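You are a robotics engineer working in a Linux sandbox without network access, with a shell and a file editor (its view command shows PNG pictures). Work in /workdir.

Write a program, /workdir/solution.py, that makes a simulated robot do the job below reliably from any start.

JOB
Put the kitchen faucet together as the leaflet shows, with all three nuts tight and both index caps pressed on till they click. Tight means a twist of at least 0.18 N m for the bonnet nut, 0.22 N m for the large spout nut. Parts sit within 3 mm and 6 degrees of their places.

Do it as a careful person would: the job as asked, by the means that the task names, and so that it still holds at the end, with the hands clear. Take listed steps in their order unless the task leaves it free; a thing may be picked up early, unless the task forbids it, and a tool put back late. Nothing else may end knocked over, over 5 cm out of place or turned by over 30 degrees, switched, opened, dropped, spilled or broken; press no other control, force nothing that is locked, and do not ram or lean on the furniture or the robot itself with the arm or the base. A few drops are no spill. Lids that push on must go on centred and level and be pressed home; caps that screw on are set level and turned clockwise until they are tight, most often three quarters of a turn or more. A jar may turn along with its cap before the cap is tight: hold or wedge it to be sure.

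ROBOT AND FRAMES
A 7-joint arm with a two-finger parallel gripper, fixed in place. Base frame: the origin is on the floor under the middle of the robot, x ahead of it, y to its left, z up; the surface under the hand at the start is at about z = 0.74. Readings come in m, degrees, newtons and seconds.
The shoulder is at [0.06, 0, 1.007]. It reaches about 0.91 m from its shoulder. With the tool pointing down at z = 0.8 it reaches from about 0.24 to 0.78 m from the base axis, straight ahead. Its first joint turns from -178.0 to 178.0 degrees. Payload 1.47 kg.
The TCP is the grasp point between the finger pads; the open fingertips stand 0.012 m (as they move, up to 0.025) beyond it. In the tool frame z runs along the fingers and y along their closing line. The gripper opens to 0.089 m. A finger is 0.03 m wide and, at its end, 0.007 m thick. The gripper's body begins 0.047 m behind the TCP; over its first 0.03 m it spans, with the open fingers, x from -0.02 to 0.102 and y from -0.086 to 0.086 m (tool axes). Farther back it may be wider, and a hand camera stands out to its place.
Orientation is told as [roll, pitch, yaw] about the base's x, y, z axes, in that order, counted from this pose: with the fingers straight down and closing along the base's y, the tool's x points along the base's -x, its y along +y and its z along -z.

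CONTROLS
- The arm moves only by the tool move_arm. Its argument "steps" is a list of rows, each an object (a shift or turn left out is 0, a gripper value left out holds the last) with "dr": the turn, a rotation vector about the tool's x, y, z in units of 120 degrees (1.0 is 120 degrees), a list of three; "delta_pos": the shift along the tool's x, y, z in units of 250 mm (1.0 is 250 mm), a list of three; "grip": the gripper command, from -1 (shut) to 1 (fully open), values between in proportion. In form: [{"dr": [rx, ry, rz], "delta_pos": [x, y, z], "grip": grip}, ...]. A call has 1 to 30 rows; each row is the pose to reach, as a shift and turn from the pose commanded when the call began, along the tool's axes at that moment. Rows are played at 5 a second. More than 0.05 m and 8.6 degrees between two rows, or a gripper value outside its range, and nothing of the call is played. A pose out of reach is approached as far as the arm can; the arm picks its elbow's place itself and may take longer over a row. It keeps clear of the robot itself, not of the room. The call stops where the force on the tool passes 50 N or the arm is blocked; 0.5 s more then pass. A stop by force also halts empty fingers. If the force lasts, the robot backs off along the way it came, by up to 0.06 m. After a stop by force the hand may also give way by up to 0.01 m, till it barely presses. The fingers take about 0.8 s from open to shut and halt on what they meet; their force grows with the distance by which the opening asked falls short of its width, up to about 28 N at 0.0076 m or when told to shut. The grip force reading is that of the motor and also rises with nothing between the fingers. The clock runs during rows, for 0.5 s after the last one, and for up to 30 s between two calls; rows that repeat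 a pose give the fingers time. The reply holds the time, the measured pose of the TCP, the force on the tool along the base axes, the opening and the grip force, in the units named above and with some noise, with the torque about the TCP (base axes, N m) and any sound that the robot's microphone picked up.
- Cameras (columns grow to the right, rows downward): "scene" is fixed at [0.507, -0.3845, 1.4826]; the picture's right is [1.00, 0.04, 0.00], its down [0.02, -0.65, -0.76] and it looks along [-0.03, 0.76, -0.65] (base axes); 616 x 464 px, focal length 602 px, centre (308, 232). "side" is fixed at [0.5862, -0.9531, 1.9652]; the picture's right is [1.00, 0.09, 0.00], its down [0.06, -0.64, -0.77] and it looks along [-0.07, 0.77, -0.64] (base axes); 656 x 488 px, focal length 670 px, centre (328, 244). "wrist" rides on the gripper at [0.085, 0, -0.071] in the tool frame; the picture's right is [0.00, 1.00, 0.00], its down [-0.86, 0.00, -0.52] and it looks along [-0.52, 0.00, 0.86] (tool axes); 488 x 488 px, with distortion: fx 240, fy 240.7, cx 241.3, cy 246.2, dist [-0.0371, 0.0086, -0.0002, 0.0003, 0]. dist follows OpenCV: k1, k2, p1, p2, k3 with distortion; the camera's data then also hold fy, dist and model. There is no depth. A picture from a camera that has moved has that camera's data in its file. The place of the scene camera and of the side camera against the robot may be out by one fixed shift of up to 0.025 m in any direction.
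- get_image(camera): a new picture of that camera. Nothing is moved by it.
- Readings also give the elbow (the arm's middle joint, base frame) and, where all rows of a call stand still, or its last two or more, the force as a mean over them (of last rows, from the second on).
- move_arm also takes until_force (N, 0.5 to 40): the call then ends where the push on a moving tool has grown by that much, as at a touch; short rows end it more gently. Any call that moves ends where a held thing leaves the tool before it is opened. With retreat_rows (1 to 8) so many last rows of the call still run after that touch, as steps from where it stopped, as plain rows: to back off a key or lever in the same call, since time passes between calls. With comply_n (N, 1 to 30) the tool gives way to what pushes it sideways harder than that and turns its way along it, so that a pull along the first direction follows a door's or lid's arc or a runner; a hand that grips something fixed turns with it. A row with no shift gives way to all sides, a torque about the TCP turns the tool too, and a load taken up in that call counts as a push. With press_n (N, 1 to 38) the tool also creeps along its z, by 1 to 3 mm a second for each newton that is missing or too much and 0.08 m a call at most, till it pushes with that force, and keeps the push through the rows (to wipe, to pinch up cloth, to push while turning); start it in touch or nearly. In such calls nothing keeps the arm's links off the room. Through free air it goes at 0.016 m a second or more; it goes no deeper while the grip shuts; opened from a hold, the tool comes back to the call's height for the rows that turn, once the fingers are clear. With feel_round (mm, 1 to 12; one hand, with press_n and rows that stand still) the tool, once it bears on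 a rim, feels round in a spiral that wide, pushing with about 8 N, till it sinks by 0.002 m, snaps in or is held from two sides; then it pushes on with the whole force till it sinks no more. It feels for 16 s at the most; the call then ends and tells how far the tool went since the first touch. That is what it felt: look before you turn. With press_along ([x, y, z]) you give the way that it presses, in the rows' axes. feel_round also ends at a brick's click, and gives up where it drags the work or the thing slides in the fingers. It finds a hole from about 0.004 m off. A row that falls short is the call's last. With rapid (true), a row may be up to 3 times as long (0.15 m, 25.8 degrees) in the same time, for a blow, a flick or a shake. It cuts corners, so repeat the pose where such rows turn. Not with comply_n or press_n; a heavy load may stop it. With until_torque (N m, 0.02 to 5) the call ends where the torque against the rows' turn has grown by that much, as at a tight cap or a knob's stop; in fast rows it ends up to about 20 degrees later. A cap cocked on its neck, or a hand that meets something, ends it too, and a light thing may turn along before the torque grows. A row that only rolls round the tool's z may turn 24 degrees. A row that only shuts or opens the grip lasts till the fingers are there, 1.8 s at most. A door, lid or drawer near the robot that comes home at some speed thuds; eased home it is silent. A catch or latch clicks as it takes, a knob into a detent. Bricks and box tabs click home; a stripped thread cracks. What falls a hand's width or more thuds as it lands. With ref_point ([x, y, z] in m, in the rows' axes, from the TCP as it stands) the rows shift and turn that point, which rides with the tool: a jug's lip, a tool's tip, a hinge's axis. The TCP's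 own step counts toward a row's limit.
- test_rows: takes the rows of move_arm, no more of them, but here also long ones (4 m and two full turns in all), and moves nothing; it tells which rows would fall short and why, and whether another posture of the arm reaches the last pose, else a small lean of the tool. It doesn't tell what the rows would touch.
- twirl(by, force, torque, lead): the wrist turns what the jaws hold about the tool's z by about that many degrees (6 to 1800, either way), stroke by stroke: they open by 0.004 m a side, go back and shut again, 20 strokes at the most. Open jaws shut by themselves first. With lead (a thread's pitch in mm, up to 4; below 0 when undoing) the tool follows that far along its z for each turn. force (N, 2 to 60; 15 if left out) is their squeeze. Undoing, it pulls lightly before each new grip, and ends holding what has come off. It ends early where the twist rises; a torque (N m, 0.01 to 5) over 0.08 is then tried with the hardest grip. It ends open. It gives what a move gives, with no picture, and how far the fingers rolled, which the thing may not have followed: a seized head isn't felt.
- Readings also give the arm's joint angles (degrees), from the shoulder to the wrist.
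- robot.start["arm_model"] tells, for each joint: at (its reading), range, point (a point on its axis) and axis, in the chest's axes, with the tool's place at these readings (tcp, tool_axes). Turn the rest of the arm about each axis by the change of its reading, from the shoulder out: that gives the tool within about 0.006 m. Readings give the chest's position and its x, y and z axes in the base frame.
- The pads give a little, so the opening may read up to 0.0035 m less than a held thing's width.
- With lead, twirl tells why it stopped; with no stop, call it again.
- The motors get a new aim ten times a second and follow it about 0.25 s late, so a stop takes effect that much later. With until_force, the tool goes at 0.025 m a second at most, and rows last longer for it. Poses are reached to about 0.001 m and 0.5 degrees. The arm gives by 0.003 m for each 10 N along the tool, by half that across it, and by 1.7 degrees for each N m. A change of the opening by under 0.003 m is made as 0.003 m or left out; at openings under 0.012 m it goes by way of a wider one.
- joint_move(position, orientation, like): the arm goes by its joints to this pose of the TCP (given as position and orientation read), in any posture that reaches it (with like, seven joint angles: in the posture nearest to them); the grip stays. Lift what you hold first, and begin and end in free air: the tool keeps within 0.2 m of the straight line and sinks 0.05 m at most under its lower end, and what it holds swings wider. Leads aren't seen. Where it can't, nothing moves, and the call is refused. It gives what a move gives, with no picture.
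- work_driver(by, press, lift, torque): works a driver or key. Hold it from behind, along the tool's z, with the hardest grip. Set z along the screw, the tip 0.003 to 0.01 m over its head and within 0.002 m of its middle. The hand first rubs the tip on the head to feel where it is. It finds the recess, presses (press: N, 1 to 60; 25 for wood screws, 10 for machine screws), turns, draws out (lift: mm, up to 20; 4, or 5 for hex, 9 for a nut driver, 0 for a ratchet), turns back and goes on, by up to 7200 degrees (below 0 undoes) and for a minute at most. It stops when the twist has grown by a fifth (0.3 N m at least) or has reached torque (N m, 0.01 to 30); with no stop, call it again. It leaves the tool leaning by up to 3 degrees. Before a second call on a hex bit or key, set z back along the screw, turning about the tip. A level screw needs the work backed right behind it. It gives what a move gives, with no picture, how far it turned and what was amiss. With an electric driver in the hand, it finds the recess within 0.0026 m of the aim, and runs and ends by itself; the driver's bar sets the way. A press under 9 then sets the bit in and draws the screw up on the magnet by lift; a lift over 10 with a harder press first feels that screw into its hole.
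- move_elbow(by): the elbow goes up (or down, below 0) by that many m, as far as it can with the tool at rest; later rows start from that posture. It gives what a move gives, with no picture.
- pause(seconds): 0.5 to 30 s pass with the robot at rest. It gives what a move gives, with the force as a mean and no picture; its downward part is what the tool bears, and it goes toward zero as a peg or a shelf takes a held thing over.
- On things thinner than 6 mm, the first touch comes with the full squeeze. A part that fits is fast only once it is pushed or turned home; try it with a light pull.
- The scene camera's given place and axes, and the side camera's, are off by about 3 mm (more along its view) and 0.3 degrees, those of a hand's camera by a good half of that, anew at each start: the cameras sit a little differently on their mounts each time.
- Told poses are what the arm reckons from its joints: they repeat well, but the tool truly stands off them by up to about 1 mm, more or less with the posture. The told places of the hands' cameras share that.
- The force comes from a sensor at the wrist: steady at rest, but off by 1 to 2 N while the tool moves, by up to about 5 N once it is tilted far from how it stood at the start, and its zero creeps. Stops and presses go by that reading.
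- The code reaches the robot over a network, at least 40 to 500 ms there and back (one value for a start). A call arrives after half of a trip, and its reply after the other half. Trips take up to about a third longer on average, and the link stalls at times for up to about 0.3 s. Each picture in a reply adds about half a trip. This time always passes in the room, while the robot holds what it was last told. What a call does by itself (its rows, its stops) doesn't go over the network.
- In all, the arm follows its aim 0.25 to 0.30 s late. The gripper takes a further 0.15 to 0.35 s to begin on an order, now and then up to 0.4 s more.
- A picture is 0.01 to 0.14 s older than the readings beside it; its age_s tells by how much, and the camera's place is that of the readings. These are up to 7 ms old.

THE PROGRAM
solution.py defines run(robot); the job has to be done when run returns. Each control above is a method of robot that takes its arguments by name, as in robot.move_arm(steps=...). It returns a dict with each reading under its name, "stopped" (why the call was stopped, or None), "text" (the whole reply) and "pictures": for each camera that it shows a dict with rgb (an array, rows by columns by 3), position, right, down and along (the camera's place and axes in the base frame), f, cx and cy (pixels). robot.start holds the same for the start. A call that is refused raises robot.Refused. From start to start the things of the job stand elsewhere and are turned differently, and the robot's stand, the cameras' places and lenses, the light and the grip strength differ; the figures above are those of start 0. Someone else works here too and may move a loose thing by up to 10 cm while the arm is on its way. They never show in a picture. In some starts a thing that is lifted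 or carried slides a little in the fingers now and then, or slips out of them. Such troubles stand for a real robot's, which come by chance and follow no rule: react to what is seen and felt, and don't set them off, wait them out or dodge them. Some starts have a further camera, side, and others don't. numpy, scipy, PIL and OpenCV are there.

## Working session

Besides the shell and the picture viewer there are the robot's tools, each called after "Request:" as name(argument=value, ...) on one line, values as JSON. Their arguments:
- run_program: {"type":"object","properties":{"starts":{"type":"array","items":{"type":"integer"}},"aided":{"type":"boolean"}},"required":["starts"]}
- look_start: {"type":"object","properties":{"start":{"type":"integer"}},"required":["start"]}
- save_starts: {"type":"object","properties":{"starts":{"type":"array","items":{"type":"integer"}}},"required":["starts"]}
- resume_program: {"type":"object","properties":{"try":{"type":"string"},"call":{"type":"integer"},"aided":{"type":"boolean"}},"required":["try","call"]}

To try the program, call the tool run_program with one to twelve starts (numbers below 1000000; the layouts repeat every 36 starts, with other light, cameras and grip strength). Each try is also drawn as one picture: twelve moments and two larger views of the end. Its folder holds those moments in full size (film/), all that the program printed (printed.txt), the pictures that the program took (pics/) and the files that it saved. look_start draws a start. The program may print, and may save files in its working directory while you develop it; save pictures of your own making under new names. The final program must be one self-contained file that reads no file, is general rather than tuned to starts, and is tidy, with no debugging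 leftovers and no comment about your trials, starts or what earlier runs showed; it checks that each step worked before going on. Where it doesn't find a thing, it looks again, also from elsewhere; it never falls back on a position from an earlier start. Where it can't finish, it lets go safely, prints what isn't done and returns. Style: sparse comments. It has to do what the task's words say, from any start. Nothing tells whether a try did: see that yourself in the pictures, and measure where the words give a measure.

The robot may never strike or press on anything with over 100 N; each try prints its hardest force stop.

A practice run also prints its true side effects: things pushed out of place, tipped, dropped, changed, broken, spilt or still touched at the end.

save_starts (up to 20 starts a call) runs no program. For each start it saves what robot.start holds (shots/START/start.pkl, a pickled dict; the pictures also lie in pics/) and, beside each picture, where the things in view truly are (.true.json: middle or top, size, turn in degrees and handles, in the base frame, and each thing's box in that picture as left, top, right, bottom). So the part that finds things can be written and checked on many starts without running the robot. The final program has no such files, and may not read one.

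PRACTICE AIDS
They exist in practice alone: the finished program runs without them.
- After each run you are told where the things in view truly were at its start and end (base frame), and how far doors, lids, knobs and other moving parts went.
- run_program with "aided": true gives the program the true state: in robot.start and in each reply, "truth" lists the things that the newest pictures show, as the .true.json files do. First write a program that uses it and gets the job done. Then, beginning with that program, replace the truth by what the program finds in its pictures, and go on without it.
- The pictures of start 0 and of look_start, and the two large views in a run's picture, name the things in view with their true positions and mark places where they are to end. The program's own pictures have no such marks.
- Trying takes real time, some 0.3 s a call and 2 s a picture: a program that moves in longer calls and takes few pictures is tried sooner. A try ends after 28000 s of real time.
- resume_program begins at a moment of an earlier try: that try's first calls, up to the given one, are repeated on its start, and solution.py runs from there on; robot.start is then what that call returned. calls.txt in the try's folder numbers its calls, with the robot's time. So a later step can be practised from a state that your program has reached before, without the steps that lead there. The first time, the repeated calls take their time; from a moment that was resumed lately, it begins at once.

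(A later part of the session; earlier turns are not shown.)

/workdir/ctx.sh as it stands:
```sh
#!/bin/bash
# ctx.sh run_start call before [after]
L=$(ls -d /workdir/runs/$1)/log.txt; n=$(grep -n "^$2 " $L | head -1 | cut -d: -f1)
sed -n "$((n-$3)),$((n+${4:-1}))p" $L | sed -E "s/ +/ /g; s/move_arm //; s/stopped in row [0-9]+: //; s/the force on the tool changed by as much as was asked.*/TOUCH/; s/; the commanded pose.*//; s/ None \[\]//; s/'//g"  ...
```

View /workdir/tmp/a.png

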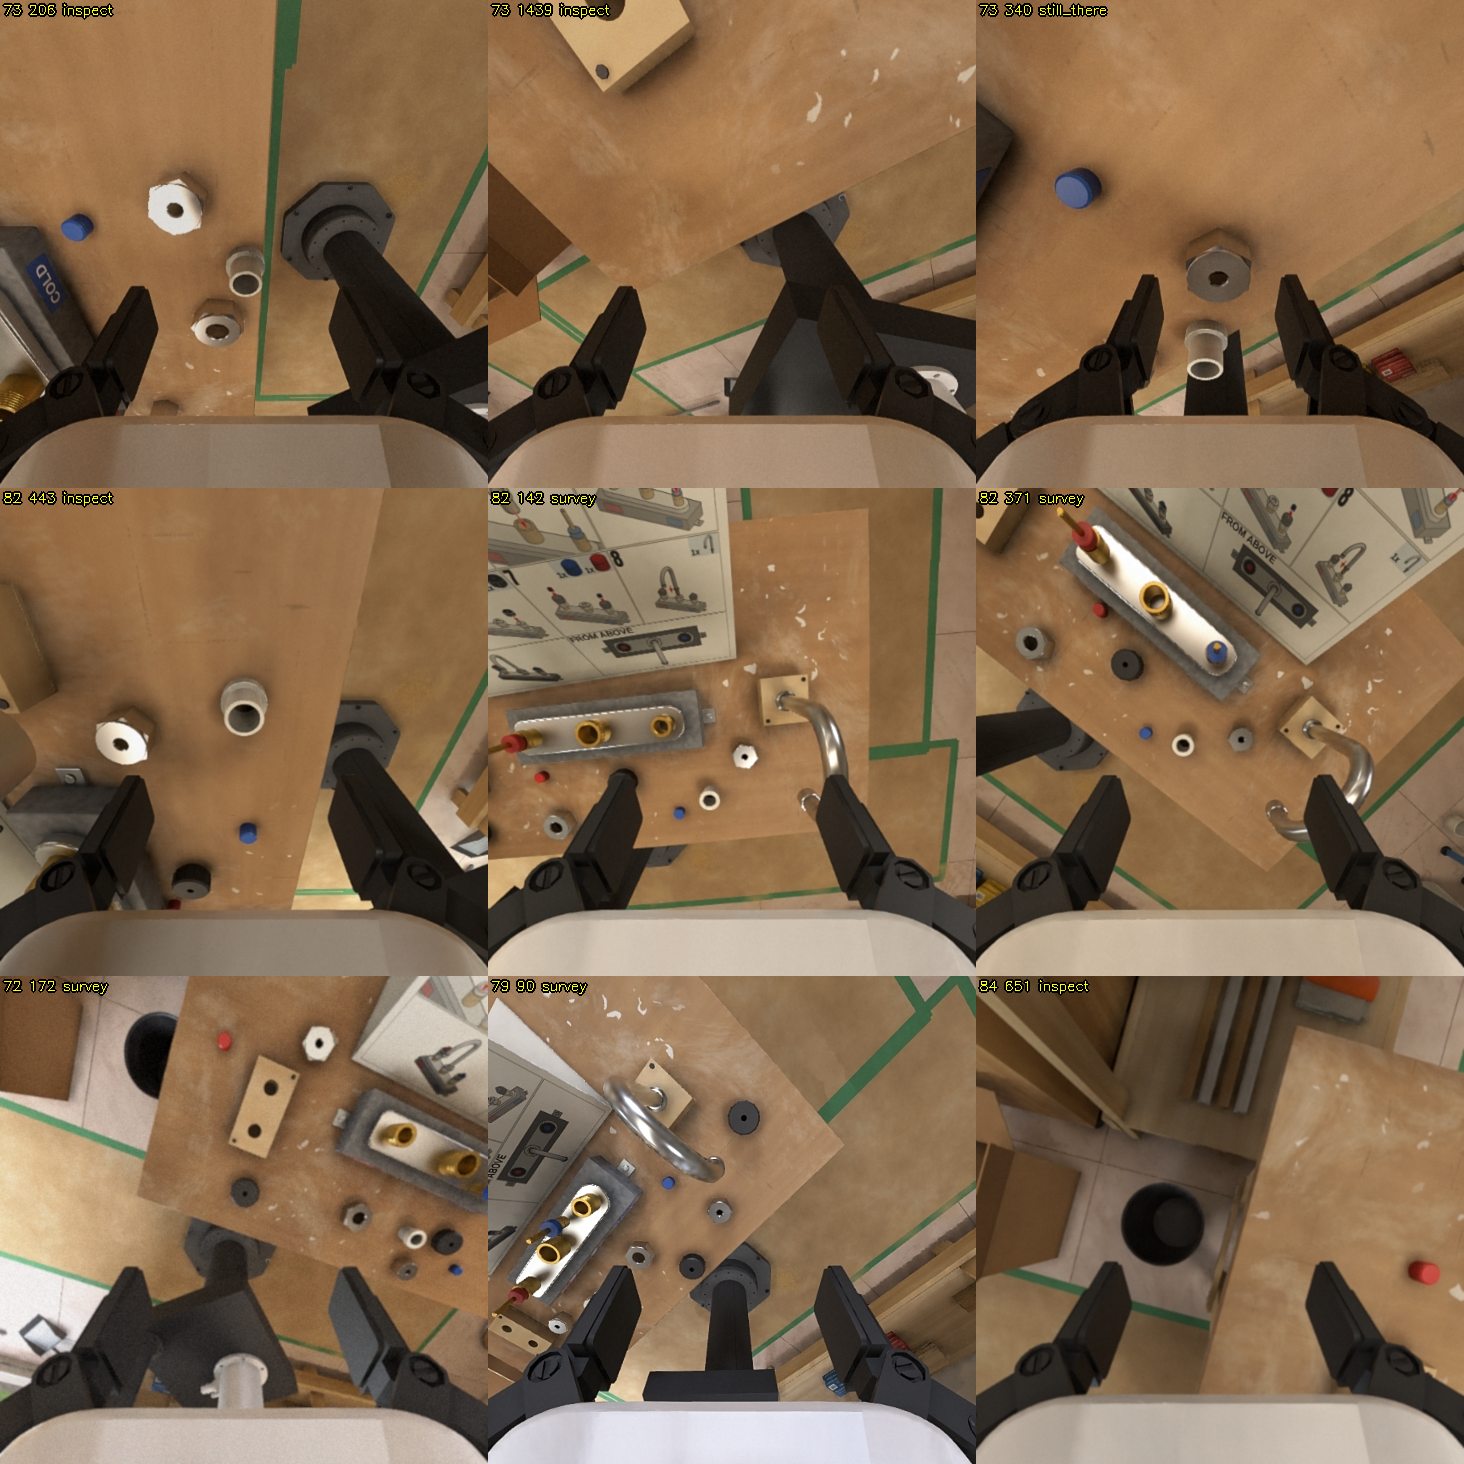

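```bash
cd /workdir && ./ctx.sh 025_start82 123 44 0 | grep -v "get_image\|still_there"; ./ctx.sh 025_start73 105 16 0 | grep -v "get_image\|still_there"
```

```text
 > spot_again hot cartridge #85 t150
87 2 {} t152.0 [0.4896 0.3828 0.8488] [ 0.2 -25. -121.8] F [ 0.2 -0.1 -0.3] T [ 0. 0.05 -0.03] w 0.0136
88 4 {until_force: 6} t154.6 [0.4898 0.3834 0.8049] [ 0.2 -25. -121.8] F [ 0.3 -0.5 0. ] T [ 0.05 0.05 -0.05] w 0.0136
90 3 {until_force: 5} t156.9 [0.4897 0.3834 0.7692] [ -0.2 -24.7 -122.2] F [ 0.4 -0.2 0.5] T [ 0.03 0.02 -0.03] w 0.0136
91 2 {} t157.9 [0.4897 0.3834 0.7693] [ -0.2 -25.4 -121.6] F [ 0.1 -0.4 0.5] T [ 0.05 0.03 -0.05] w 0.0136
93 1 {} t159.4 [0.4897 0.3834 0.7694] [ -0.2 -25.4 -121.7] F [ 0.3 -0.5 0.4] T [ 0.04 0.04 -0.05] w 0.008
94 5 {} t161.8 [0.4894 0.3829 0.8485] [ -0.1 -24.9 -121.6] F [ 0.2 -0.3 -0.8] T [ 0.03 0.02 -0.04] w 0.008
 > insert hot #94 t162
95 19 {} t166.4 [0.5724 0.3144 0.9032] [ 0. 38.7 173.7] F [ 0.7 -0.2 -0.4] T [0.05 0.08 0. ] w 0.008
96 3 {} t167.6 [0.5609 0.2966 0.8942] [ -0.2 55.3 169.6] F [ 0.7 -0.1 -0.5] T [ 0.02 0.01 -0.04] w 0.008
 > sink #97 t168
98 2 {until_force: 6} t169.0 [0.5609 0.2965 0.8819] [ -0.1 55.2 169.7] F [ 0.8 -0.2 2.1] T [ 0.03 -0.01 0. ] w 0.008
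99 3 {until_force: 2.5} t170.0 [0.5607 0.2965 0.882 ] [ 0. 55.1 169.7] F [1. 0.1 1.1] T [ 0.05 0.04 -0.01] w 0.008 TOUCH
100 10 {press_n: 26, feel_round: 3} t187.2 [0.56 0.2954 0.8818] [ -0.8 55.5 170.4] F [3.7 1.3 7.7] T [ 0.05 -0.17 -0.01] w 0.008
101 3 {comply_n: 1.5} t188.4 [0.5572 0.2933 0.8839] [ 0.4 55.2 170.9] F [ 0.5 -0.5 -0.5] T [0.06 0.02 0.02] w 0.008
102 2 {until_force: 6} t189.4 [0.5612 0.2973 0.8818] [ -0.5 54.8 169.5] F [ 0.6 -0.5 0.1] T [0.07 0.05 0.02] w 0.008
103 3 {until_force: 2.5} t190.4 [0.5612 0.2968 0.8817] [ -0.5 54.8 169.5] F [ 0.4 -0.5 0.4] T [0.06 0.02 0. ] w 0.008 TOUCH
104 10 {press_n: 26, feel_round: 5} t201.2 [0.5658 0.2955 0.8706] [ -0.7 56.7 169. ] F [ 1.2 -0.1 -0.4] T [-0.01 -0.15 -0.03] w 0.008 it sank and bears again, or is held from two sides
105 20 {press_n: 26, comply_n: 1.5} t205.8 [0.5643 0.2957 0.8677] [ -0.9 58.5 169.1] F [-2.1 -0.2 25.4] T [ 0.01 -0.33 0.06] w 0.008
106 10 {press_n: 26, feel_round: 5} t222.6 [0.562 0.2998 0.8657] [ 3.3 56.1 168.5] F [-0.1 -3.4 8.1] T [-0.12 -0.03 -0.09] w 0.008
107 20 {press_n: 26, comply_n: 1.5} t227.2 [0.5609 0.2982 0.8564] [ -0.3 57.6 165.5] F [ 0.9 -1.6 25.1] T [-0.08 -0.1 -0.03] w 0.008
108 10 {press_n: 26, feel_round: 5} t244.1 [0.5615 0.2977 0.8568] [ -1.1 55.1 166. ] F [-0.1 -5.6 4.8] T [-0.37 0.07 -0.06] w 0.008
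109 20 {press_n: 26, comply_n: 1.5} t248.7 [0.5612 0.2975 0.8561] [ -1.5 56.1 165.8] F [ 1.9 -1.4 25. ] T [-0.38 -0.04 -0.06] w 0.008
 > release #109 t249
110 8 {press_n: 1, comply_n: 1} t250.9 [0.5611 0.297 0.8563] [ -1.9 55.9 165.9] F [ 1.2 -2.8 0.9] T [-0.31 0. -0.03] w 0.008
111 1 {} t252.3 [0.5608 0.2977 0.8564] [ -3.7 56. 164.5] F [ 1. -0.6 0.6] T [0.09 0.08 0.01] w 0.024
112 3 {} t253.5 [0.5607 0.2976 0.9045] [ -0.2 55.9 167.4] F [ 0.9 -0.5 0.1] T [0.06 0.04 0. ] w 0.024
 > press_home hot cartridge #112 t254
113 1 {} t254.9 [0.5608 0.2975 0.9044] [ -0.3 55.9 167.4] F [ 0.8 -0.4 0. ] T [ 0.05 0.04 -0.01] w 0.0
114 move_elbow 0 {by: 0.0762048407213185} t256.7 [0.5608 0.2985 0.9051] [ 0. 55.7 167.7] F [ 0.7 -0.4 0.1] T [ 0.06 0.03 -0.02] w 0.0
115 2 {} t257.9 [0.5667 0.3018 0.9094] [ 0.2 46.1 170.7] F [ 0.7 -0.2 0.1] T [ 0.03 0.05 -0.03] w 0.0
116 13 {} t261.1 [0.5741 0.2943 0.9196] [ -0.3 -0.2 -150.3] F [ 0. -0.2 0. ] T [0.05 0. 0. ] w 0.0
117 3 {until_force: 6} t262.8 [0.5735 0.294 0.8971] [ 0.4 0.2 -149.8] F [-0.1 -0.4 0.2] T [ 0.07 -0.02 -0.01] w 0.0
118 2 {until_force: 3} t263.9 [0.5736 0.2947 0.8923] [ 0.2 0. -149.8] F [0.5 0.1 0.8] T [0.05 0.05 0. ] w 0.0 TOUCH
119 14 {press_n: 16, comply_n: 2} t267.3 [0.5737 0.294 0.8919] [ 0.2 1. -149.9] F [-0.4 -0.2 15. ] T [ 0.07 -0.06 0.01] w 0.0
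120 14 {press_n: 26, comply_n: 2} t270.7 [0.573 0.2937 0.8918] [ 0. 1.5 -149.9] F [ 0. -0.2 25.5] T [ 0.08 -0.02 -0.01] w 0.0
121 14 {press_n: 38, comply_n: 2} t274.1 [0.5727 0.2935 0.8917] [ 0. 2.4 -149.9] F [ 1.4 0.4 36.9] T [ 0.08 0. -0.01] w 0.0
122 6 {} t275.9 [0.5727 0.2935 0.8917] [ 0. 2.5 -149.9] F [-1.1 -1.1 41.4] T [0.07 0.04 0. ] w 0.0
123 3 {} t277.1 [0.5667 0.2908 0.8931] [ 0.3 -2.2 -149.9] F [ 1.5 -0.1 3.2] T [ 0.08 -0.05 -0.01] w 0.0
93 1 {} t182.7 [0.535 0.3446 0.8582] [ 1.3 -60.1 -75.6] F [0.1 0.2 0.1] T [-0.02 0. -0.05] w 0.0239
94 4 {} t184.2 [0.5355 0.3447 0.9363] [ 0.4 -60. -74.8] F [-0.1 0.2 0.2] T [-0.01 0. -0.03] w 0.0239
 > press_home hot cartridge #94 t184
95 1 {} t185.7 [0.5355 0.3447 0.9363] [ 0.4 -60. -74.8] F [0.2 0. 0.4] T [ 0.03 0.03 -0.07] w 0.0
96 6 {} t187.8 [0.5418 0.3454 0.9333] [ 0. -37.9 -90.6] F [0.4 0. 0.2] T [-0.01 0.03 -0.06] w 0.0
97 14 {} t191.4 [0.5398 0.3292 0.9233] [ 0. -0.2 -150.6] F [0. 0. 0.3] T [-0.02 -0.01 0. ] w 0.0
98 3 {until_force: 6} t193.3 [0.5394 0.3303 0.9007] [ 0. -0.2 -150. ] F [0.1 0.3 0. ] T [-0.05 0. -0.01] w 0.0
99 2 {until_force: 3} t194.8 [0.5398 0.3295 0.8924] [ 0.2 0.3 -149.5] F [0.1 0.1 0.3] T [-0.03 0.05 -0.01] w 0.0 TOUCH
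100 14 {press_n: 16, comply_n: 2} t198.4 [0.5406 0.3297 0.8922] [ 0.2 1.1 -149.5] F [-1.6 -0.8 16.4] T [-0.08 0.04 -0.01] w 0.0
101 14 {press_n: 26, comply_n: 2} t202.0 [0.5404 0.3295 0.8922] [ 0.1 1.5 -149.5] F [-1.6 -0.9 26.2] T [-0.07 0.03 -0.01] w 0.0
102 3 {} t203.3 [0.5345 0.3262 0.9083] [ 0.1 -1.3 -150.2] F [0.2 0.2 0. ] T [-0.03 0.02 -0.01] w 0.0
 > assemble cold cartridge cold #102 t203
 > fetch cold cartridge cold #102 t203
 > pick cold cartridge cold #102 t203
103 1 {} t205.1 [0.5345 0.3264 0.9084] [ 0.1 -1.3 -150.2] F [0.3 0.1 0.2] T [-0.03 0.03 -0.01] w 0.0319
104 1 {} t206.2 [0.5227 0.3412 0.9146] [ 0. -1.4 -148.8] F [-0.2 0.1 0.1] T [-0.02 -0.02 -0.01] w 0.0319
105 6 {} t208.9 [0.389 0.5018 0.8837] [ 0.2 -0.2 -125.1] F [0. 0.2 0.1] T [-0.04 0. -0.01] w 0.0319
```

```bash
cd /workdir && grep -B1 -A1 "look_at\|get_image" runs/025_start82/log.txt | awk '$1>85 && $1<125 && /get_image/{print $1}' | paste -sd,; awk '$1>75 && $1<110 && /get_image/{print $1}' runs/025_start73/log.txt | paste -sd,;  awk '$1>335 && $1<360 && /get_image/{print $1}' runs/025_start73/log.txt | paste -sd,
```

```text
86,89,92,97
78,81,84,89,106,109
337,340,343,348
```

```bash
cd /workdir && wc -l src/*.py && cat src/a_base.py src/b_shapes.py
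```

```text
   86 src/a_base.py
  182 src/b_shapes.py
  217 src/c_vision.py
  167 src/d_space.py
   86 src/e_arm.py
  240 src/f_bench.py
  284 src/g_plan.py
  600 src/h_job.py
 1862 total
"""Assembles the kitchen faucet: cartridges, bushing, nuts, knobs, caps, spout."""
import copy
import functools
import itertools

import cv2
import numpy as np
from scipy.ndimage import map_coordinates, maximum_filter
from scipy.optimize import least_squares
from scipy.spatial.transform import Rotation

UP = np.array([0.0, 0.0, 1.0])
TOOL_AT_ZERO = np.diag([-1.0, 1.0, -1.0])
SHOULDER = np.array([0.06, 0.0, 1.007])
EYE = np.array([0.085, 0.0, -0.0713])
OPEN = 0.089


class Failed(Exception):
    """A step didn't work; it may be tried again."""


def unit(v):
    return v / np.linalg.norm(v, axis=-1, keepdims=True)


def spin(axis, degrees):
    return Rotation.from_rotvec(np.multiply.outer(degrees, axis), degrees=True).as_matrix()


def heading(v):
    return np.degrees(np.arctan2(v[..., 1], v[..., 0]))


def wrap(degrees, period=360):
    return (degrees + period / 2) % period - period / 2


def lean(axis):
    return np.degrees(np.arccos(np.clip(axis[2], -1, 1)))


def ring(radius, z=0.0, n=36):
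    a = np.arange(n) * 2 * np.pi / n
    return np.c_[radius * np.cos(a), radius * np.sin(a), np.full(n, z)]


def hand_axes(azimuth, tilt):
    """Tool axes with the camera toward the azimuth and the fingers tilted the same way."""
    return spin(UP, azimuth) @ np.diag([1.0, -1.0, -1.0]) @ spin([0, 1, 0], tilt)


def tip_reach(width):
    """How far the fingertips stand beyond the TCP."""
    return np.sqrt(0.055 ** 2 - (width / 2 - 0.009) ** 2) - 0.030


class Frame:
    def __init__(self, p, R=np.eye(3)):
        self.p, self.R = np.array(p, float), np.array(R, float)

    def out(self, points):
        return np.asarray(points) @ self.R.T + self.p

    def into(self, points):
        return (np.asarray(points) - self.p) @ self.R

    def __matmul__(self, other):
        return Frame(self.out(other.p), self.R @ other.R)

    def inverse(self):
        return Frame(-self.p @ self.R, self.R.T)

    def shifted(self, by):
        return Frame(self.p + by, self.R)

    def turned(self, rotation, about):
        return Frame(about + rotation @ (self.p - about), rotation @ self.R)

    @property
    def axis(self):
        return self.R[:, 2]

    @property
    def yaw(self):
        return heading(self.R[:, 0])


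# ---------------------------------------------------------------- shapes
# outline(eye) gives the edges seen from a point, as points and steps along them.

def line(a, b, spacing):
    a, b = np.array(a, float), np.array(b, float)
    n = int(np.linalg.norm(b - a) / spacing) + 1
    return np.c_[a + np.outer((np.arange(n) + 0.5) / n, b - a), np.tile((b - a) / n, (n, 1))]


def circle(radius, z):
    n = int(np.clip(radius * 2200, 14, 42))
    points = ring(radius, z, n)
    return np.c_[points, np.cross(UP, points) * 2 * np.pi / n]


class Turned:
    """A part built of layers (top, radius) about its z axis, with its middle at the origin."""

    def __init__(self, name, colour, layers, band, holes=(0, 0), hexagon=False, side_lean=90):
        self.name, self.colour, self.holes, self.hexagon, self.side_lean = name, colour, holes, hexagon, side_lean
        self.hue = colour if colour in ('red', 'blue') else 'metal'
        self.height = layers[-1][0]
        self.levels = np.array([0] + [top for top, _ in layers]) - self.height / 2
        self.radii = np.array([radius for _, radius in layers])
        self.radius = self.radii.max() * (1.155 if hexagon else 1)
        self.band, self.band_level = band, self.levels[band:band + 2].mean() * (self.hue != 'metal')
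        rims = [circle(r, z) for r, z in zip(holes, self.levels[[0, -1]]) if r]
        for k, radius in enumerate(self.radii):
            for z, beyond in ((self.levels[k], k - 1), (self.levels[k + 1], k + 1)):
                if hexagon and k == 0:
                    corners = ring(self.radius, z, 12)[1::2]
                    rims += [line(a, b, 0.004) for a, b in zip(corners, np.roll(corners, 1, 0))]
                elif not 0 <= beyond < len(layers) or self.radii[beyond] < radius - 0.0005:
                    rims.append(circle(radius, z))
        self.rims = np.concatenate(rims)

    def contains(self, points):
        layer = np.searchsorted(self.levels, points[..., 2])
        out = np.hypot(points[..., 0], points[..., 1])
        if self.hexagon:
            out = np.where(layer == 1, (points @ ring(1, 0, 6).T).max(-1), out)
        return out < np.r_[0, self.radii - 0.0002, 0][layer]

    def shown(self, points, eye):
        steps = np.array([1, 2, 4, 7, 11, 16, 22, 29, 37, 46])[:, None] * 0.001
        return ~self.contains(points[:, None] + unit(eye - points)[:, None] * steps).any(1)

    def outline(self, eye):
        edges, away = [self.rims], np.hypot(*eye[:2])
        for k, radius in enumerate(self.radii):
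            if self.hexagon and k == 0:
                feet = ring(self.radius, 0, 12)[1::2]
            elif away > radius:
                feet = spin(UP, heading(eye) + np.degrees(np.arccos(radius / away)) * np.array([1, -1]))[:, :, 0] * radius
            else:
                continue
            edges += [line(foot + UP * self.levels[k], foot + UP * self.levels[k + 1], 0.004) for foot in feet]
        edges = np.concatenate(edges)
        return edges[self.shown(edges[:, :3], eye)]

    def skin(self, eye, up):
        """Points that face the eye on the surfaces that bear the part's colour, but for metal that mirrors the table."""
        radius, (low, high) = self.radii[self.band], self.levels[self.band:self.band + 2]
        top = self.height / 2 if self.radii[-1] > 0.75 * radius else high
        sides = np.repeat(ring(1, 0, 6), 2, 0) if self.hexagon else ring(1, 0, 12)
        points = np.r_[ring(0.75 * radius, top, 12), ring(0.9 * radius, low, 12), sides * radius + UP * (low + high) / 2]
        normals = np.r_[ring(0, 1, 12), ring(0, -1, 12), sides]
        rays = unit(eye - points)
        facing = (rays * normals).sum(1)
        mirrored = (2 * facing[:, None] * normals - rays) @ up
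        points = points[(facing > 0.3) & (mirrored > (0.2 if self.colour == 'metal' else -2))]
        return points[self.shown(points, eye)]

    def solids(self, frame):
        middles, halves = (self.levels[1:] + self.levels[:-1]) / 2, np.diff(self.levels) / 2
        return [Solid(frame @ Frame(UP * z), r * self.radius / self.radii.max(), h)
                for z, r, h in zip(middles, self.radii, halves)]

    def balls(self):
        scale = self.radius / self.radii.max()
        return np.concatenate([np.c_[ring(r * scale - 0.002, z, 8), np.full(8, 0.003)]
                               for k, r in enumerate(self.radii) for z in self.levels[k:k + 2] + [0.002, -0.002]])

    def drop(self, R):
        """Height of the middle over the lowest point."""
        return -(self.rims[:, :3] @ R[2]).min()


class Block:
    """A box with its origin in the middle of its top."""

    def __init__(self, length, width, height, holes=()):
        self.half, self.holes = np.array([length, width, height]) / 2, holes

    def outline(self, eye):
        corners = np.array([[1, 1, 0], [-1, 1, 0], [-1, -1, 0], [1, -1, 0]]) * self.half
        edges = [line(a, b, 0.007) for a, b in zip(corners, np.roll(corners, 1, 0))]
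        return np.concatenate(edges + [circle(r, 0) + [x, y, 0, 0, 0, 0] for x, y, r in self.holes])

    def solids(self, frame):
        return [Solid(frame @ Frame(-UP * self.half[2]), *self.half)]


class Deck:
    """The faucet's base: origin on top of the middle port, x toward COLD, y toward the back."""
    ports = {'hot': (-0.1016, 0.0141, 0.010), 'middle': (0.0, 0.018, 0.0139), 'cold': (0.1016, 0.0141, 0.010)}
    height = 0.078

    def outline(self, eye):
        return np.concatenate([circle(r, 0) + [x, 0, 0, 0, 0, 0] for x, *radii in self.ports.values() for r in radii])

    def solids(self, frame):
        base = [Solid(frame @ Frame([0, 0, -0.0605]), 0.15, 0.045, 0.0175),
                Solid(frame @ Frame([0, 0, -0.04]), 0.13, 0.028, 0.006),
                Solid(frame @ Frame([0, 0, -0.076]), 0.172, 0.011, 0.003)]
        return base + [Solid(frame @ Frame([x, 0, -0.02]), r, 0.02) for x, r, _ in self.ports.values()]


class Base(Deck):
    """The ports with the edges of the plate and the block under them, which show from afar."""

    def outline(self, eye):
        plate = [line([-0.11, y, -0.034], [0.1, y, -0.034], 0.007) for y in (-0.027, 0.027)]
        return np.concatenate([super().outline(eye), Block(0.3, 0.09, 0).outline(eye) - [0, 0, 0.045, 0, 0, 0]] + plate)


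class Leaflet:
    """The leaning card: origin on the table in the middle of its lower edge."""
    half_width, length, slope = 0.21, 0.318, 57.0

    def outline(self, eye):
        top = spin([1, 0, 0], self.slope) @ [0, self.length, 0]
        side = np.array([self.half_width, 0, 0])
        return np.concatenate([line(-side, side, 0.012), line(top - side, top + side, 0.012),
                               line(side, top + side, 0.008), line(-side, top - side, 0.008)])

    def solids(self, frame):
        sheet = frame @ Frame([0, 0, 0], spin([1, 0, 0], self.slope))
        return [Solid(sheet @ Frame([0, self.length / 2, 0]), self.half_width, self.length / 2, 0.003),
                Solid(frame @ Frame([0, 0.095, 0]), self.half_width, 0.095, 0.002)]


class Spout:
    """The gooseneck: origin under its flange, z up the riser, nozzle toward -y."""
    name, tube, bend, riser, foot, flange = 'spout', 0.0099, 0.055, 0.1175, 0.034, 0.015

    def __init__(self):
        arc = np.linspace(0, np.pi, 22)[1:]
        self.spine = np.r_[np.outer(np.linspace(0.008, self.riser, 15), UP),
                           np.c_[0 * arc, self.bend * (np.cos(arc) - 1), self.riser + self.bend * np.sin(arc)],
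                           np.c_[np.zeros(4), np.full(4, -2 * self.bend), self.riser - 0.008 * np.arange(1, 5)]]

    def outline(self, eye):
        steps = np.gradient(self.spine, axis=0)
        out = unit(np.cross(steps, self.spine - eye)) * self.tube
        rim = circle(self.flange, 0.003)
        return np.r_[np.c_[self.spine + out, steps], np.c_[self.spine - out, steps], rim[rim[:, :2] @ eye[:2] > -0.0005]]

    def solids(self, frame):
        knots = self.spine[[0, 14, 18, 22, 25, 28, 32, 35, 39]]
        return [Solid(frame @ Frame((a + b) / 2, spin([1, 0, 0], np.degrees(np.arctan2(a[1] - b[1], b[2] - a[2])))),
                      self.tube + 0.002 * (a[2] > 0.1), np.linalg.norm(b - a) / 2 + 0.004) for a, b in zip(knots, knots[1:])]

    def balls(self):
        return np.r_[np.c_[self.spine[::2], np.full(20, 0.013)], [[0, 0, 0.004, 0.016], [0, 0, -0.025, 0.011]]]


CARTRIDGE = [(0.024, 0.0086), (0.036, 0.0127), (0.074, 0.0038)]
CAP = [(0.013, 0.0094), (0.014, 0.0082)]
HOT_CARTRIDGE = Turned('hot cartridge', 'red', CARTRIDGE, 1, side_lean=81)
COLD_CARTRIDGE = Turned('cold cartridge', 'blue', CARTRIDGE, 1, side_lean=81)
BUSHING = Turned('bushing', 'white', [(0.022, 0.013), (0.032, 0.0169)], 1, (0.0102, 0.0102), side_lean=80)
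BONNET_NUT = Turned('bonnet nut', 'metal', [(0.0215, 0.0185), (0.024, 0.0184)], 0, (0.0145, 0.0051), True)
LARGE_NUT = Turned('large nut', 'metal', [(0.0195, 0.0225), (0.022, 0.0223)], 0, (0.0185, 0.0112), True)
KNOB = Turned('knob', 'black', [(0.005, 0.018), (0.0215, 0.0225), (0.024, 0.0205)], 1, (0.0046, 0.0041))
HOT_CAP = Turned('hot cap', 'red', CAP, 0, (0.004, 0))
COLD_CAP = Turned('cold cap', 'blue', CAP, 0, (0.004, 0))
DECK, BASE, LEAFLET, SPOUT = Deck(), Base(), Leaflet(), Spout()
SPOUT_STAND = Block(0.07, 0.07, 0.038, [(0.028, 0.028, 0.003), (-0.028, -0.028, 0.003)])
RACK = Block(0.06, 0.12, 0.025, [(0, 0.03, 0.01), (0, -0.03, 0.01)])
```

```bash
cd /workdir && cat src/g_plan.py
```

```text
# ---------------------------------------------------------------- choosing grasps

class Fit:
    """How a part is held and where it goes.

    hold and lowest: heights over its lower end of the gripped spot and of the lowest the fingers may come;
    entry and seat: heights of its lower end over the port's top; probe: the opening for pressing on its top.
    """

    def __init__(self, width, hold, lowest, entry, seat, push, probe=None):
        self.width, self.hold, self.lowest = width, hold, lowest
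        self.entry, self.seat, self.push, self.probe = entry, seat, push, probe


CARTRIDGE_FIT = Fit(0.008, hold=0.055, lowest=0.038, entry=0.0, seat=-0.024, push=26, probe=0.0)
CAP_FIT = Fit(0.019, hold=0.008, lowest=0.002, entry=0.050, seat=0.040, push=8, probe=0.0)
FITS = {HOT_CARTRIDGE: CARTRIDGE_FIT, COLD_CARTRIDGE: CARTRIDGE_FIT, HOT_CAP: CAP_FIT, COLD_CAP: CAP_FIT,
        BUSHING: Fit(0.0335, hold=0.0275, lowest=0.0232, entry=0.0, seat=-0.022, push=16, probe=0.019),
        BONNET_NUT: Fit(0.037, hold=0.012, lowest=0.0025, entry=0.050, seat=-0.004, push=8),
        LARGE_NUT: Fit(0.045, hold=0.011, lowest=0.0025, entry=0.010, seat=-0.004, push=8),
        KNOB: Fit(0.046, hold=0.012, lowest=0.0025, entry=0.050, seat=0.015, push=10, probe=0.02)}
STEPS = [(HOT_CARTRIDGE, 'hot'), (COLD_CARTRIDGE, 'cold'), (BUSHING, 'middle'), (BONNET_NUT, 'hot'),
         (BONNET_NUT, 'cold'), (LARGE_NUT, 'middle'), (KNOB, 'hot'), (KNOB, 'cold'), (HOT_CAP, 'hot'),
         (COLD_CAP, 'cold'), (SPOUT, 'middle')]
CRUISE, SPOUT_SEAT, SPOUT_HOLD = 0.08, 0.013, 0.085


@functools.lru_cache(None)
def pad_spot(*limits, aside=0.0):
    """The best spot on the pad (across, from the tip) for a point; each limit is a tilt and the room under the point."""
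    across, depth = np.meshgrid(np.arange(-0.012, 0.0121, 0.0005), np.arange(0.0025, 0.0161, 0.0005))
    worth = np.minimum(depth, 0.015 - np.abs(across)) + 0.1 * (depth - np.abs(across))
    worth[across * aside < aside ** 2 - 1e-9] = -1
    for tilt, room in limits:
        sin, cos = np.sin(np.radians(tilt)), np.cos(np.radians(tilt))
        worth[0.015 * abs(sin) + across * sin + depth * cos > room + 1e-6] = -1
    best = worth.argmax()
    return (across.flat[best], depth.flat[best]) if worth.flat[best] > 0 else None


def holding(point, azimuth, tilt, width, spot):
    """The hand pose that has the point at that spot between the pads."""
    return pose_of(point - hand_axes(azimuth, tilt) @ [spot[0], 0, tip_reach(width) - spot[1]], azimuth, tilt)


def slant(axis, azimuth):
    """The tilt of a hand at that azimuth whose fingers point down along the axis."""
    return np.degrees(np.arctan2(-axis @ spin(UP, azimuth)[:, 0], axis[2]))


def upright_tilt(in_hand):
    """The tilt of the hand at which a held part stands upright."""
    return np.degrees(np.arctan2(in_hand.axis[0], -in_hand.axis[2]))


def strain(poses):
    """The cost of a wrist that is swung far round or an arm that is nearly straight."""
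    poses = np.atleast_2d(poses)
    swing = np.abs(poses[:, 3] - heading(poses[:, :3] - SHOULDER))
    return swing / 200 + np.maximum(swing - 130, 0) / 60 + np.maximum(elbow_and_wrist(poses)[2] - 0.632, 0) * 60


def gripped(tool, frame):
    """A part's frame in the hand, once the fingers have centred it and laid its axis along the pads."""
    seen = tool.inverse() @ frame
    level = Rotation.align_vectors([unit(seen.axis * [1, 0, 1])], [seen.axis])[0].as_matrix()
    return Frame(seen.p * [1, 0, 1], level @ seen.R)


def load_of(shape, in_hand):
    balls = shape.balls()
    return np.c_[in_hand.out(balls[:, :3]), balls[:, 3]]


def squeeze(gap):
    """The cost of a narrow gap."""
    return np.interp(gap, (-0.003, 0.001, 0.002, 0.004, 0.007, 0.012), (14, 5, 2.7, 1.3, 0.45, 0))


def way_out(space, pose, rise):
    """The clearer way up from a pose, straight or back along the fingers: its gap and its end."""
    fingers, rise = tool_at(pose).axis, max(rise, 0.02)
    back = fingers * [1, 1, 0] / max(-fingers[2], 0.4)
    ends = [moved(pose, (UP - back * share) * rise) for share in (0, 0.4, 1)]
    gaps = [min(space.least(pose, end), space.clearance(end)[0] - 0.002) - 0.0005 * k for k, end in enumerate(ends)]
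    return max(gaps), ends[int(np.argmax(gaps))]


class Grasp:
    """final_slant is None if the part can go straight to its port, else the slant to set it down at."""

    def __init__(self, pose, above, opening, closed, gap, cost, final_slant=None):
        self.pose, self.above, self.opening, self.closed = pose, above, opening, closed
        self.gap, self.cost, self.final_slant = gap, cost, final_slant


class Planner:
    def __init__(self, bench):
        self.bench = bench

    def space(self, width, without=(), load=None, floor=0.0):
        """Free space with a floor at some height over the table."""
        column = Solid(Frame(SHOULDER - 0.15 * UP), 0.1, 0.2)
        return Space(self.bench.solids(without) + [column], width, load, self.bench.level + floor)

    def space_at(self, port, width, without=()):
        """Free space without the port itself and what sits on it."""
        space = self.space(width, [part for part in self.bench.parts if part.port == port] + list(without))
        space.solids = [solid for solid in space.solids if solid.distance(self.bench.port(port)) > 0.003]
        return space

    def port_pose(self, part, in_hand, port):
        """The hand pose that seats a held part upright on a port, and its cost; None if there is none."""
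        fit, tilt = FITS[part.shape], upright_tilt(in_hand)
        middle = self.bench.port(port) + UP * (fit.seat + part.shape.height / 2)
        poses = np.array([pose_of(middle - hand_axes(azimuth, tilt) @ in_hand.p, azimuth, tilt)
                          for azimuth in heading(middle - SHOULDER) + np.arange(-130, 131, 10)])
        space = self.space_at(port, fit.width + 0.02, [part])
        gaps = np.min([space.clearance(moved(poses, UP * lift)) for lift in (0, fit.entry - fit.seat + 0.015, 0.075)], axis=0)
        costs = np.where(gaps > 0.005, strain(poses) + np.maximum(0.02 - gaps, 0) * 50, np.inf)
        return (poses[costs.argmin()], costs.min()) if np.isfinite(costs.min()) else None

    def resting_place(self, part, in_hand, final_slant):
        """The hand pose that sets a held part down on a clear bit of the table, and its cost; None if there is none."""
        bench, tilt = self.bench, wrap(upright_tilt(in_hand) + final_slant)
        ends = [bench.deck.into(frame.p)[0] for frame in bench.fixtures.values()]
        spots = bench.deck.out([(x, y, -DECK.height) for x in np.arange(min(ends), max(ends), 0.025) for y in (-0.11, -0.135, -0.16)])
        space = self.space(FITS[part.shape].width + 0.024, [part])
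        room = np.min([solid.distance(spots) for solid in space.solids], axis=0)
        costs = 3 - np.minimum(room, 0.08) * 30 + np.abs(np.linalg.norm((spots - SHOULDER)[:, :2], axis=1) - 0.5) * 2
        R = hand_axes(0, tilt) @ in_hand.R
        poses, totals = [], []
        for k, swing in itertools.product(np.argsort(costs)[:8], range(-120, 121, 20)):
            azimuth = heading(spots[k] - SHOULDER) + swing
            poses.append(pose_of(spots[k] + UP * part.shape.drop(R) - hand_axes(azimuth, tilt) @ in_hand.p, azimuth, tilt))
            foot = abs(wrap(swing + heading(-R[:, 2])))
            totals.append(costs[k] + abs(swing) / 300 + bool(final_slant) * abs(foot - 70) / 40)
        poses = np.array(poses)
        gaps = np.minimum(space.clearance(poses), space.clearance(moved(poses, UP * CRUISE)))
        totals = np.where(gaps > 0.012, totals, np.inf)
        return (poses[totals.argmin()], totals.min()) if np.isfinite(totals.min()) else None

    def options(self, part, final_slant, fine):
        """Hand poses on a part that let it be put down at the final slant, with the hand's tilt then and a cost."""
        shape, frame, fit = part.shape, part.frame, FITS[part.shape]
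        point = frame.out(UP * (fit.hold - shape.height / 2))
        if part.lying:
            azimuths = [(heading(frame.axis) + a + skew, abs(skew) / 15) for a in (0, 180) for skew in ((0, -8, 8) if fine else (0,))]
        elif shape.hexagon:
            azimuths = [(frame.yaw + a + skew, abs(skew) / 25) for a in range(30, 390, 60) for skew in (range(-20, 21, 5) if fine else (0,))]
        else:
            azimuths = [(self.bench.deck.yaw + a, 0) for a in range(0, 360, (10, 4, 2)[fine])]
        tilts = {-58, -50, -42, -34, -25, -15, 0, 10, 20, 30, 38, 45, 53, 61}.union(((), range(-10, 55, 5), range(-10, 55, 2))[fine])
        asides = (0.0, 0.005, -0.005, 0.01, -0.01) if fine else (0.0,)
        floor = frame.p[2] - shape.drop(frame.R)
        rest = shape.drop(spin([0, 1, 0], final_slant)) + (fit.hold - shape.height / 2) * np.cos(np.radians(final_slant))
        found = []
        for (azimuth, cost), tilt, aside in itertools.product(azimuths, tilts, asides):
            own = round(wrap(tilt - slant(frame.axis, azimuth)))
            final = wrap(own + final_slant)
            limits = [(tilt, round(point[2] - floor - 0.0025, 4)), (final, rest - 0.0025)]
            if final_slant == 0 or fit is CARTRIDGE_FIT:
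                limits.append((own, fit.hold - fit.lowest))
            spot = pad_spot(*limits, aside=aside) if abs(final) <= 62 else None
            if spot and (aside == 0 or spot != pad_spot(*limits)):
                cost += (abs(tilt) + abs(final)) / 60 + 0.5 * (tilt < 0) + 60 * abs(aside)
                pose = holding(point, azimuth, tilt, part.width, spot)
                found.append((pose, final, cost))
                if fine and shape is not BUSHING and not part.lying:
                    found.append((moved(pose, UP * 0.003), final, cost + 0.4))
        return found

    def openings(self, part, options, fine):
        """The free options, each with its cost, gap, hand pose, tilt at the end and opening, the best first.

        Off centre, one finger first slides the part away from whatever crowds it.
        """
        poses, finals, costs = (np.array(column) for column in zip(*options))
        costs, found = costs + strain(poses), []
        shoves = (0.008, -0.008, 0.016, -0.016, 0.023, -0.023) if fine and (part.lying or part.shape.height < 0.03) else ()
        ways = [(0.024, 0, 0), (0.011, 0, 0.3)] + [(0.011, aside, 0.9) for aside in shoves]
        for slack, aside, risk in ways + [(0.006, aside, risk + 0.8) for _, aside, risk in ways[1:] if fine]:
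            opening = min(part.width + slack + 2 * abs(aside), OPEN)
            trials = poses.copy()
            trials[:, :3] += hand_axes(poses[:, 3], poses[:, 4])[:, :, 1] * np.sign(aside) * (opening - part.width - slack) / 2
            gaps = np.minimum(*(self.space(width, [part]).clearance(trials, 0.5) for width in (opening, part.width)))
            for pose in self.bench.blocked:
                gaps -= 0.004 * (np.abs(trials - pose) < [0.006, 0.006, 0.006, 5, 5]).all(1)
            found += [(costs[k] + risk, gaps[k], trials[k], finals[k], opening) for k in np.flatnonzero(gaps > -0.003)]
            best = np.argsort(costs - 400 * gaps)[:900]
            poses, finals, costs = poses[best], finals[best], costs[best]
        return sorted(found, key=lambda row: row[0] + squeeze(row[1]))[:400]

    def best_grasp(self, part, final_slant, place, fine):
        """The best free grasp for which place(in_hand) finds a pose."""
        options, places, best = self.options(part, final_slant, fine), {}, None
        for cost, gap, pose, final, opening in self.openings(part, options, fine) if options else ():
            if best and cost + squeeze(gap) + min(found[1] for found in places.values() if found) >= best.cost:
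                break
            in_hand = gripped(tool_at(pose), part.frame)
            if final not in places:
                places[final] = place(in_hand)
            if places[final] is None:
                continue
            space = self.space(opening, [part])
            lowest = min(space.lowest(pose), part.frame.p[2] - part.shape.drop(part.frame.R))
            way, above = way_out(space, pose, self.bench.level + CRUISE - lowest)
            carried = self.space(part.width, [part], load_of(part.shape, in_hand), floor=-1)
            if way > -0.003 and carried.least(pose, above) > min(carried.clearance(pose)[0], way, 0.004) - 0.002:
                gap = min(gap, way + 0.002)
                if best is None or cost + squeeze(gap) + places[final][1] < best.cost:
                    best = Grasp(pose, above, opening, part.width, gap, cost + squeeze(gap) + places[final][1])
        return best

    def grasp(self, part, port):
        """A grasp that takes the part to its port, or else sets it down better; None if there is none."""
        ways = [(None, lambda in_hand: self.port_pose(part, in_hand, port))] if port else []
        ways += [(final_slant, functools.partial(self.resting_place, part, final_slant=final_slant))
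                 for final_slant in (0, part.shape.side_lean, -part.shape.side_lean)
                 if final_slant == 0 or part.way != UPRIGHT]
        best = None
        for final_slant, place in ways:
            grasp = None
            for fine, needed in enumerate((1, 0.007, 0.001)):
                if grasp is None or grasp.gap < needed:
                    grasp = self.best_grasp(part, final_slant or 0, place, fine) or grasp
            if grasp and (best is None or grasp.gap > best.gap + 0.0015):
                best, best.final_slant = grasp, final_slant
            if best and best.gap > 0.003:
                break
        return best

    def gets_shut_in(self, part):
        """Whether the steps before a part's own will leave it much harder to grip than it is now."""
        turn = max(k for k, (shape, _) in enumerate(STEPS) if shape is part.shape)
        later = [shape for shape, _ in STEPS[turn:]]
        future = copy.copy(self.bench)
        future.parts = [other for other in future.parts if other.shape in later]
        future.parts += [self.seated(shape, port) for shape, port in STEPS[:turn]]
        then = Planner(future).grasp(part, STEPS[turn][1])
        if then and then.gap > 0.004:
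            return False
        now = self.grasp(part, None)
        return bool(now) and (then is None or now.gap > then.gap + 0.002)

    def seated(self, shape, port, yaw=0.0):
        part = Part(shape, Frame(self.bench.port(port) + UP * (FITS[shape].seat + shape.height / 2), spin(UP, yaw)))
        part.port = port
        return part

    def over_port(self, port, height, width, azimuths, spot, sweep=0):
        """The most upright hand pose on a port's axis that can also turn clockwise by the sweep."""
        point, space, best = self.bench.port(port) + UP * height, self.space_at(port, width), (np.inf, None)
        for tilt, azimuth in itertools.product((0, 8, 15, 22, 30, 40), azimuths):
            poses = np.array([holding(point, azimuth - turn, tilt, width, spot(tilt)) for turn in range(0, sweep + 1, 15)])
            cost = tilt / 10 + 2 * strain(poses).max()
            if cost < best[0]:
                gap = space.clearance(np.r_[poses, moved(poses, UP * 0.06)]).min()
                if gap > 0.004 and cost + squeeze(gap) < best[0]:
                    best = cost + squeeze(gap), poses[0]
        if best[1] is None:
            raise Failed(f'the {port} port is out of reach')
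        return best[1]

    def spout_hold(self, spout, seated):
        """The tool's place on the riser, in the spout's frame, that is free both where the spout is and where it goes."""
        others, itself, best = self.space(0.05, [spout]), Space(SPOUT.solids(spout.frame), 0.05), (np.inf, None)
        for tilt, azimuth in itertools.product(range(35, 81, 5), range(0, 360, 10)):
            axes = hand_axes(azimuth, tilt)
            hold = Frame(UP * SPOUT_HOLD - axes[:, 2] * (tip_reach(0.02) - 0.017), axes)
            poses = [pose_near(frame @ hold) for frame in (spout.frame, seated)]
            backs = [moved(pose, -0.075 * tool_at(pose).axis) for pose in poses]
            stations = np.array(poses + backs + [moved(pose, UP * 0.06) for pose in poses])
            gap = others.clearance(stations).min()
            if gap > 0.004:
                gap = min(gap, itself.least(poses[0], backs[0]))
                cost = abs(tilt - 60) / 40 + squeeze(gap) + strain(stations).max()
                if gap > 0.004 and cost < best[0]:
                    best = cost, hold
        if best[1] is None:
            raise Failed('the spout cannot be gripped')
        return best[1]
```

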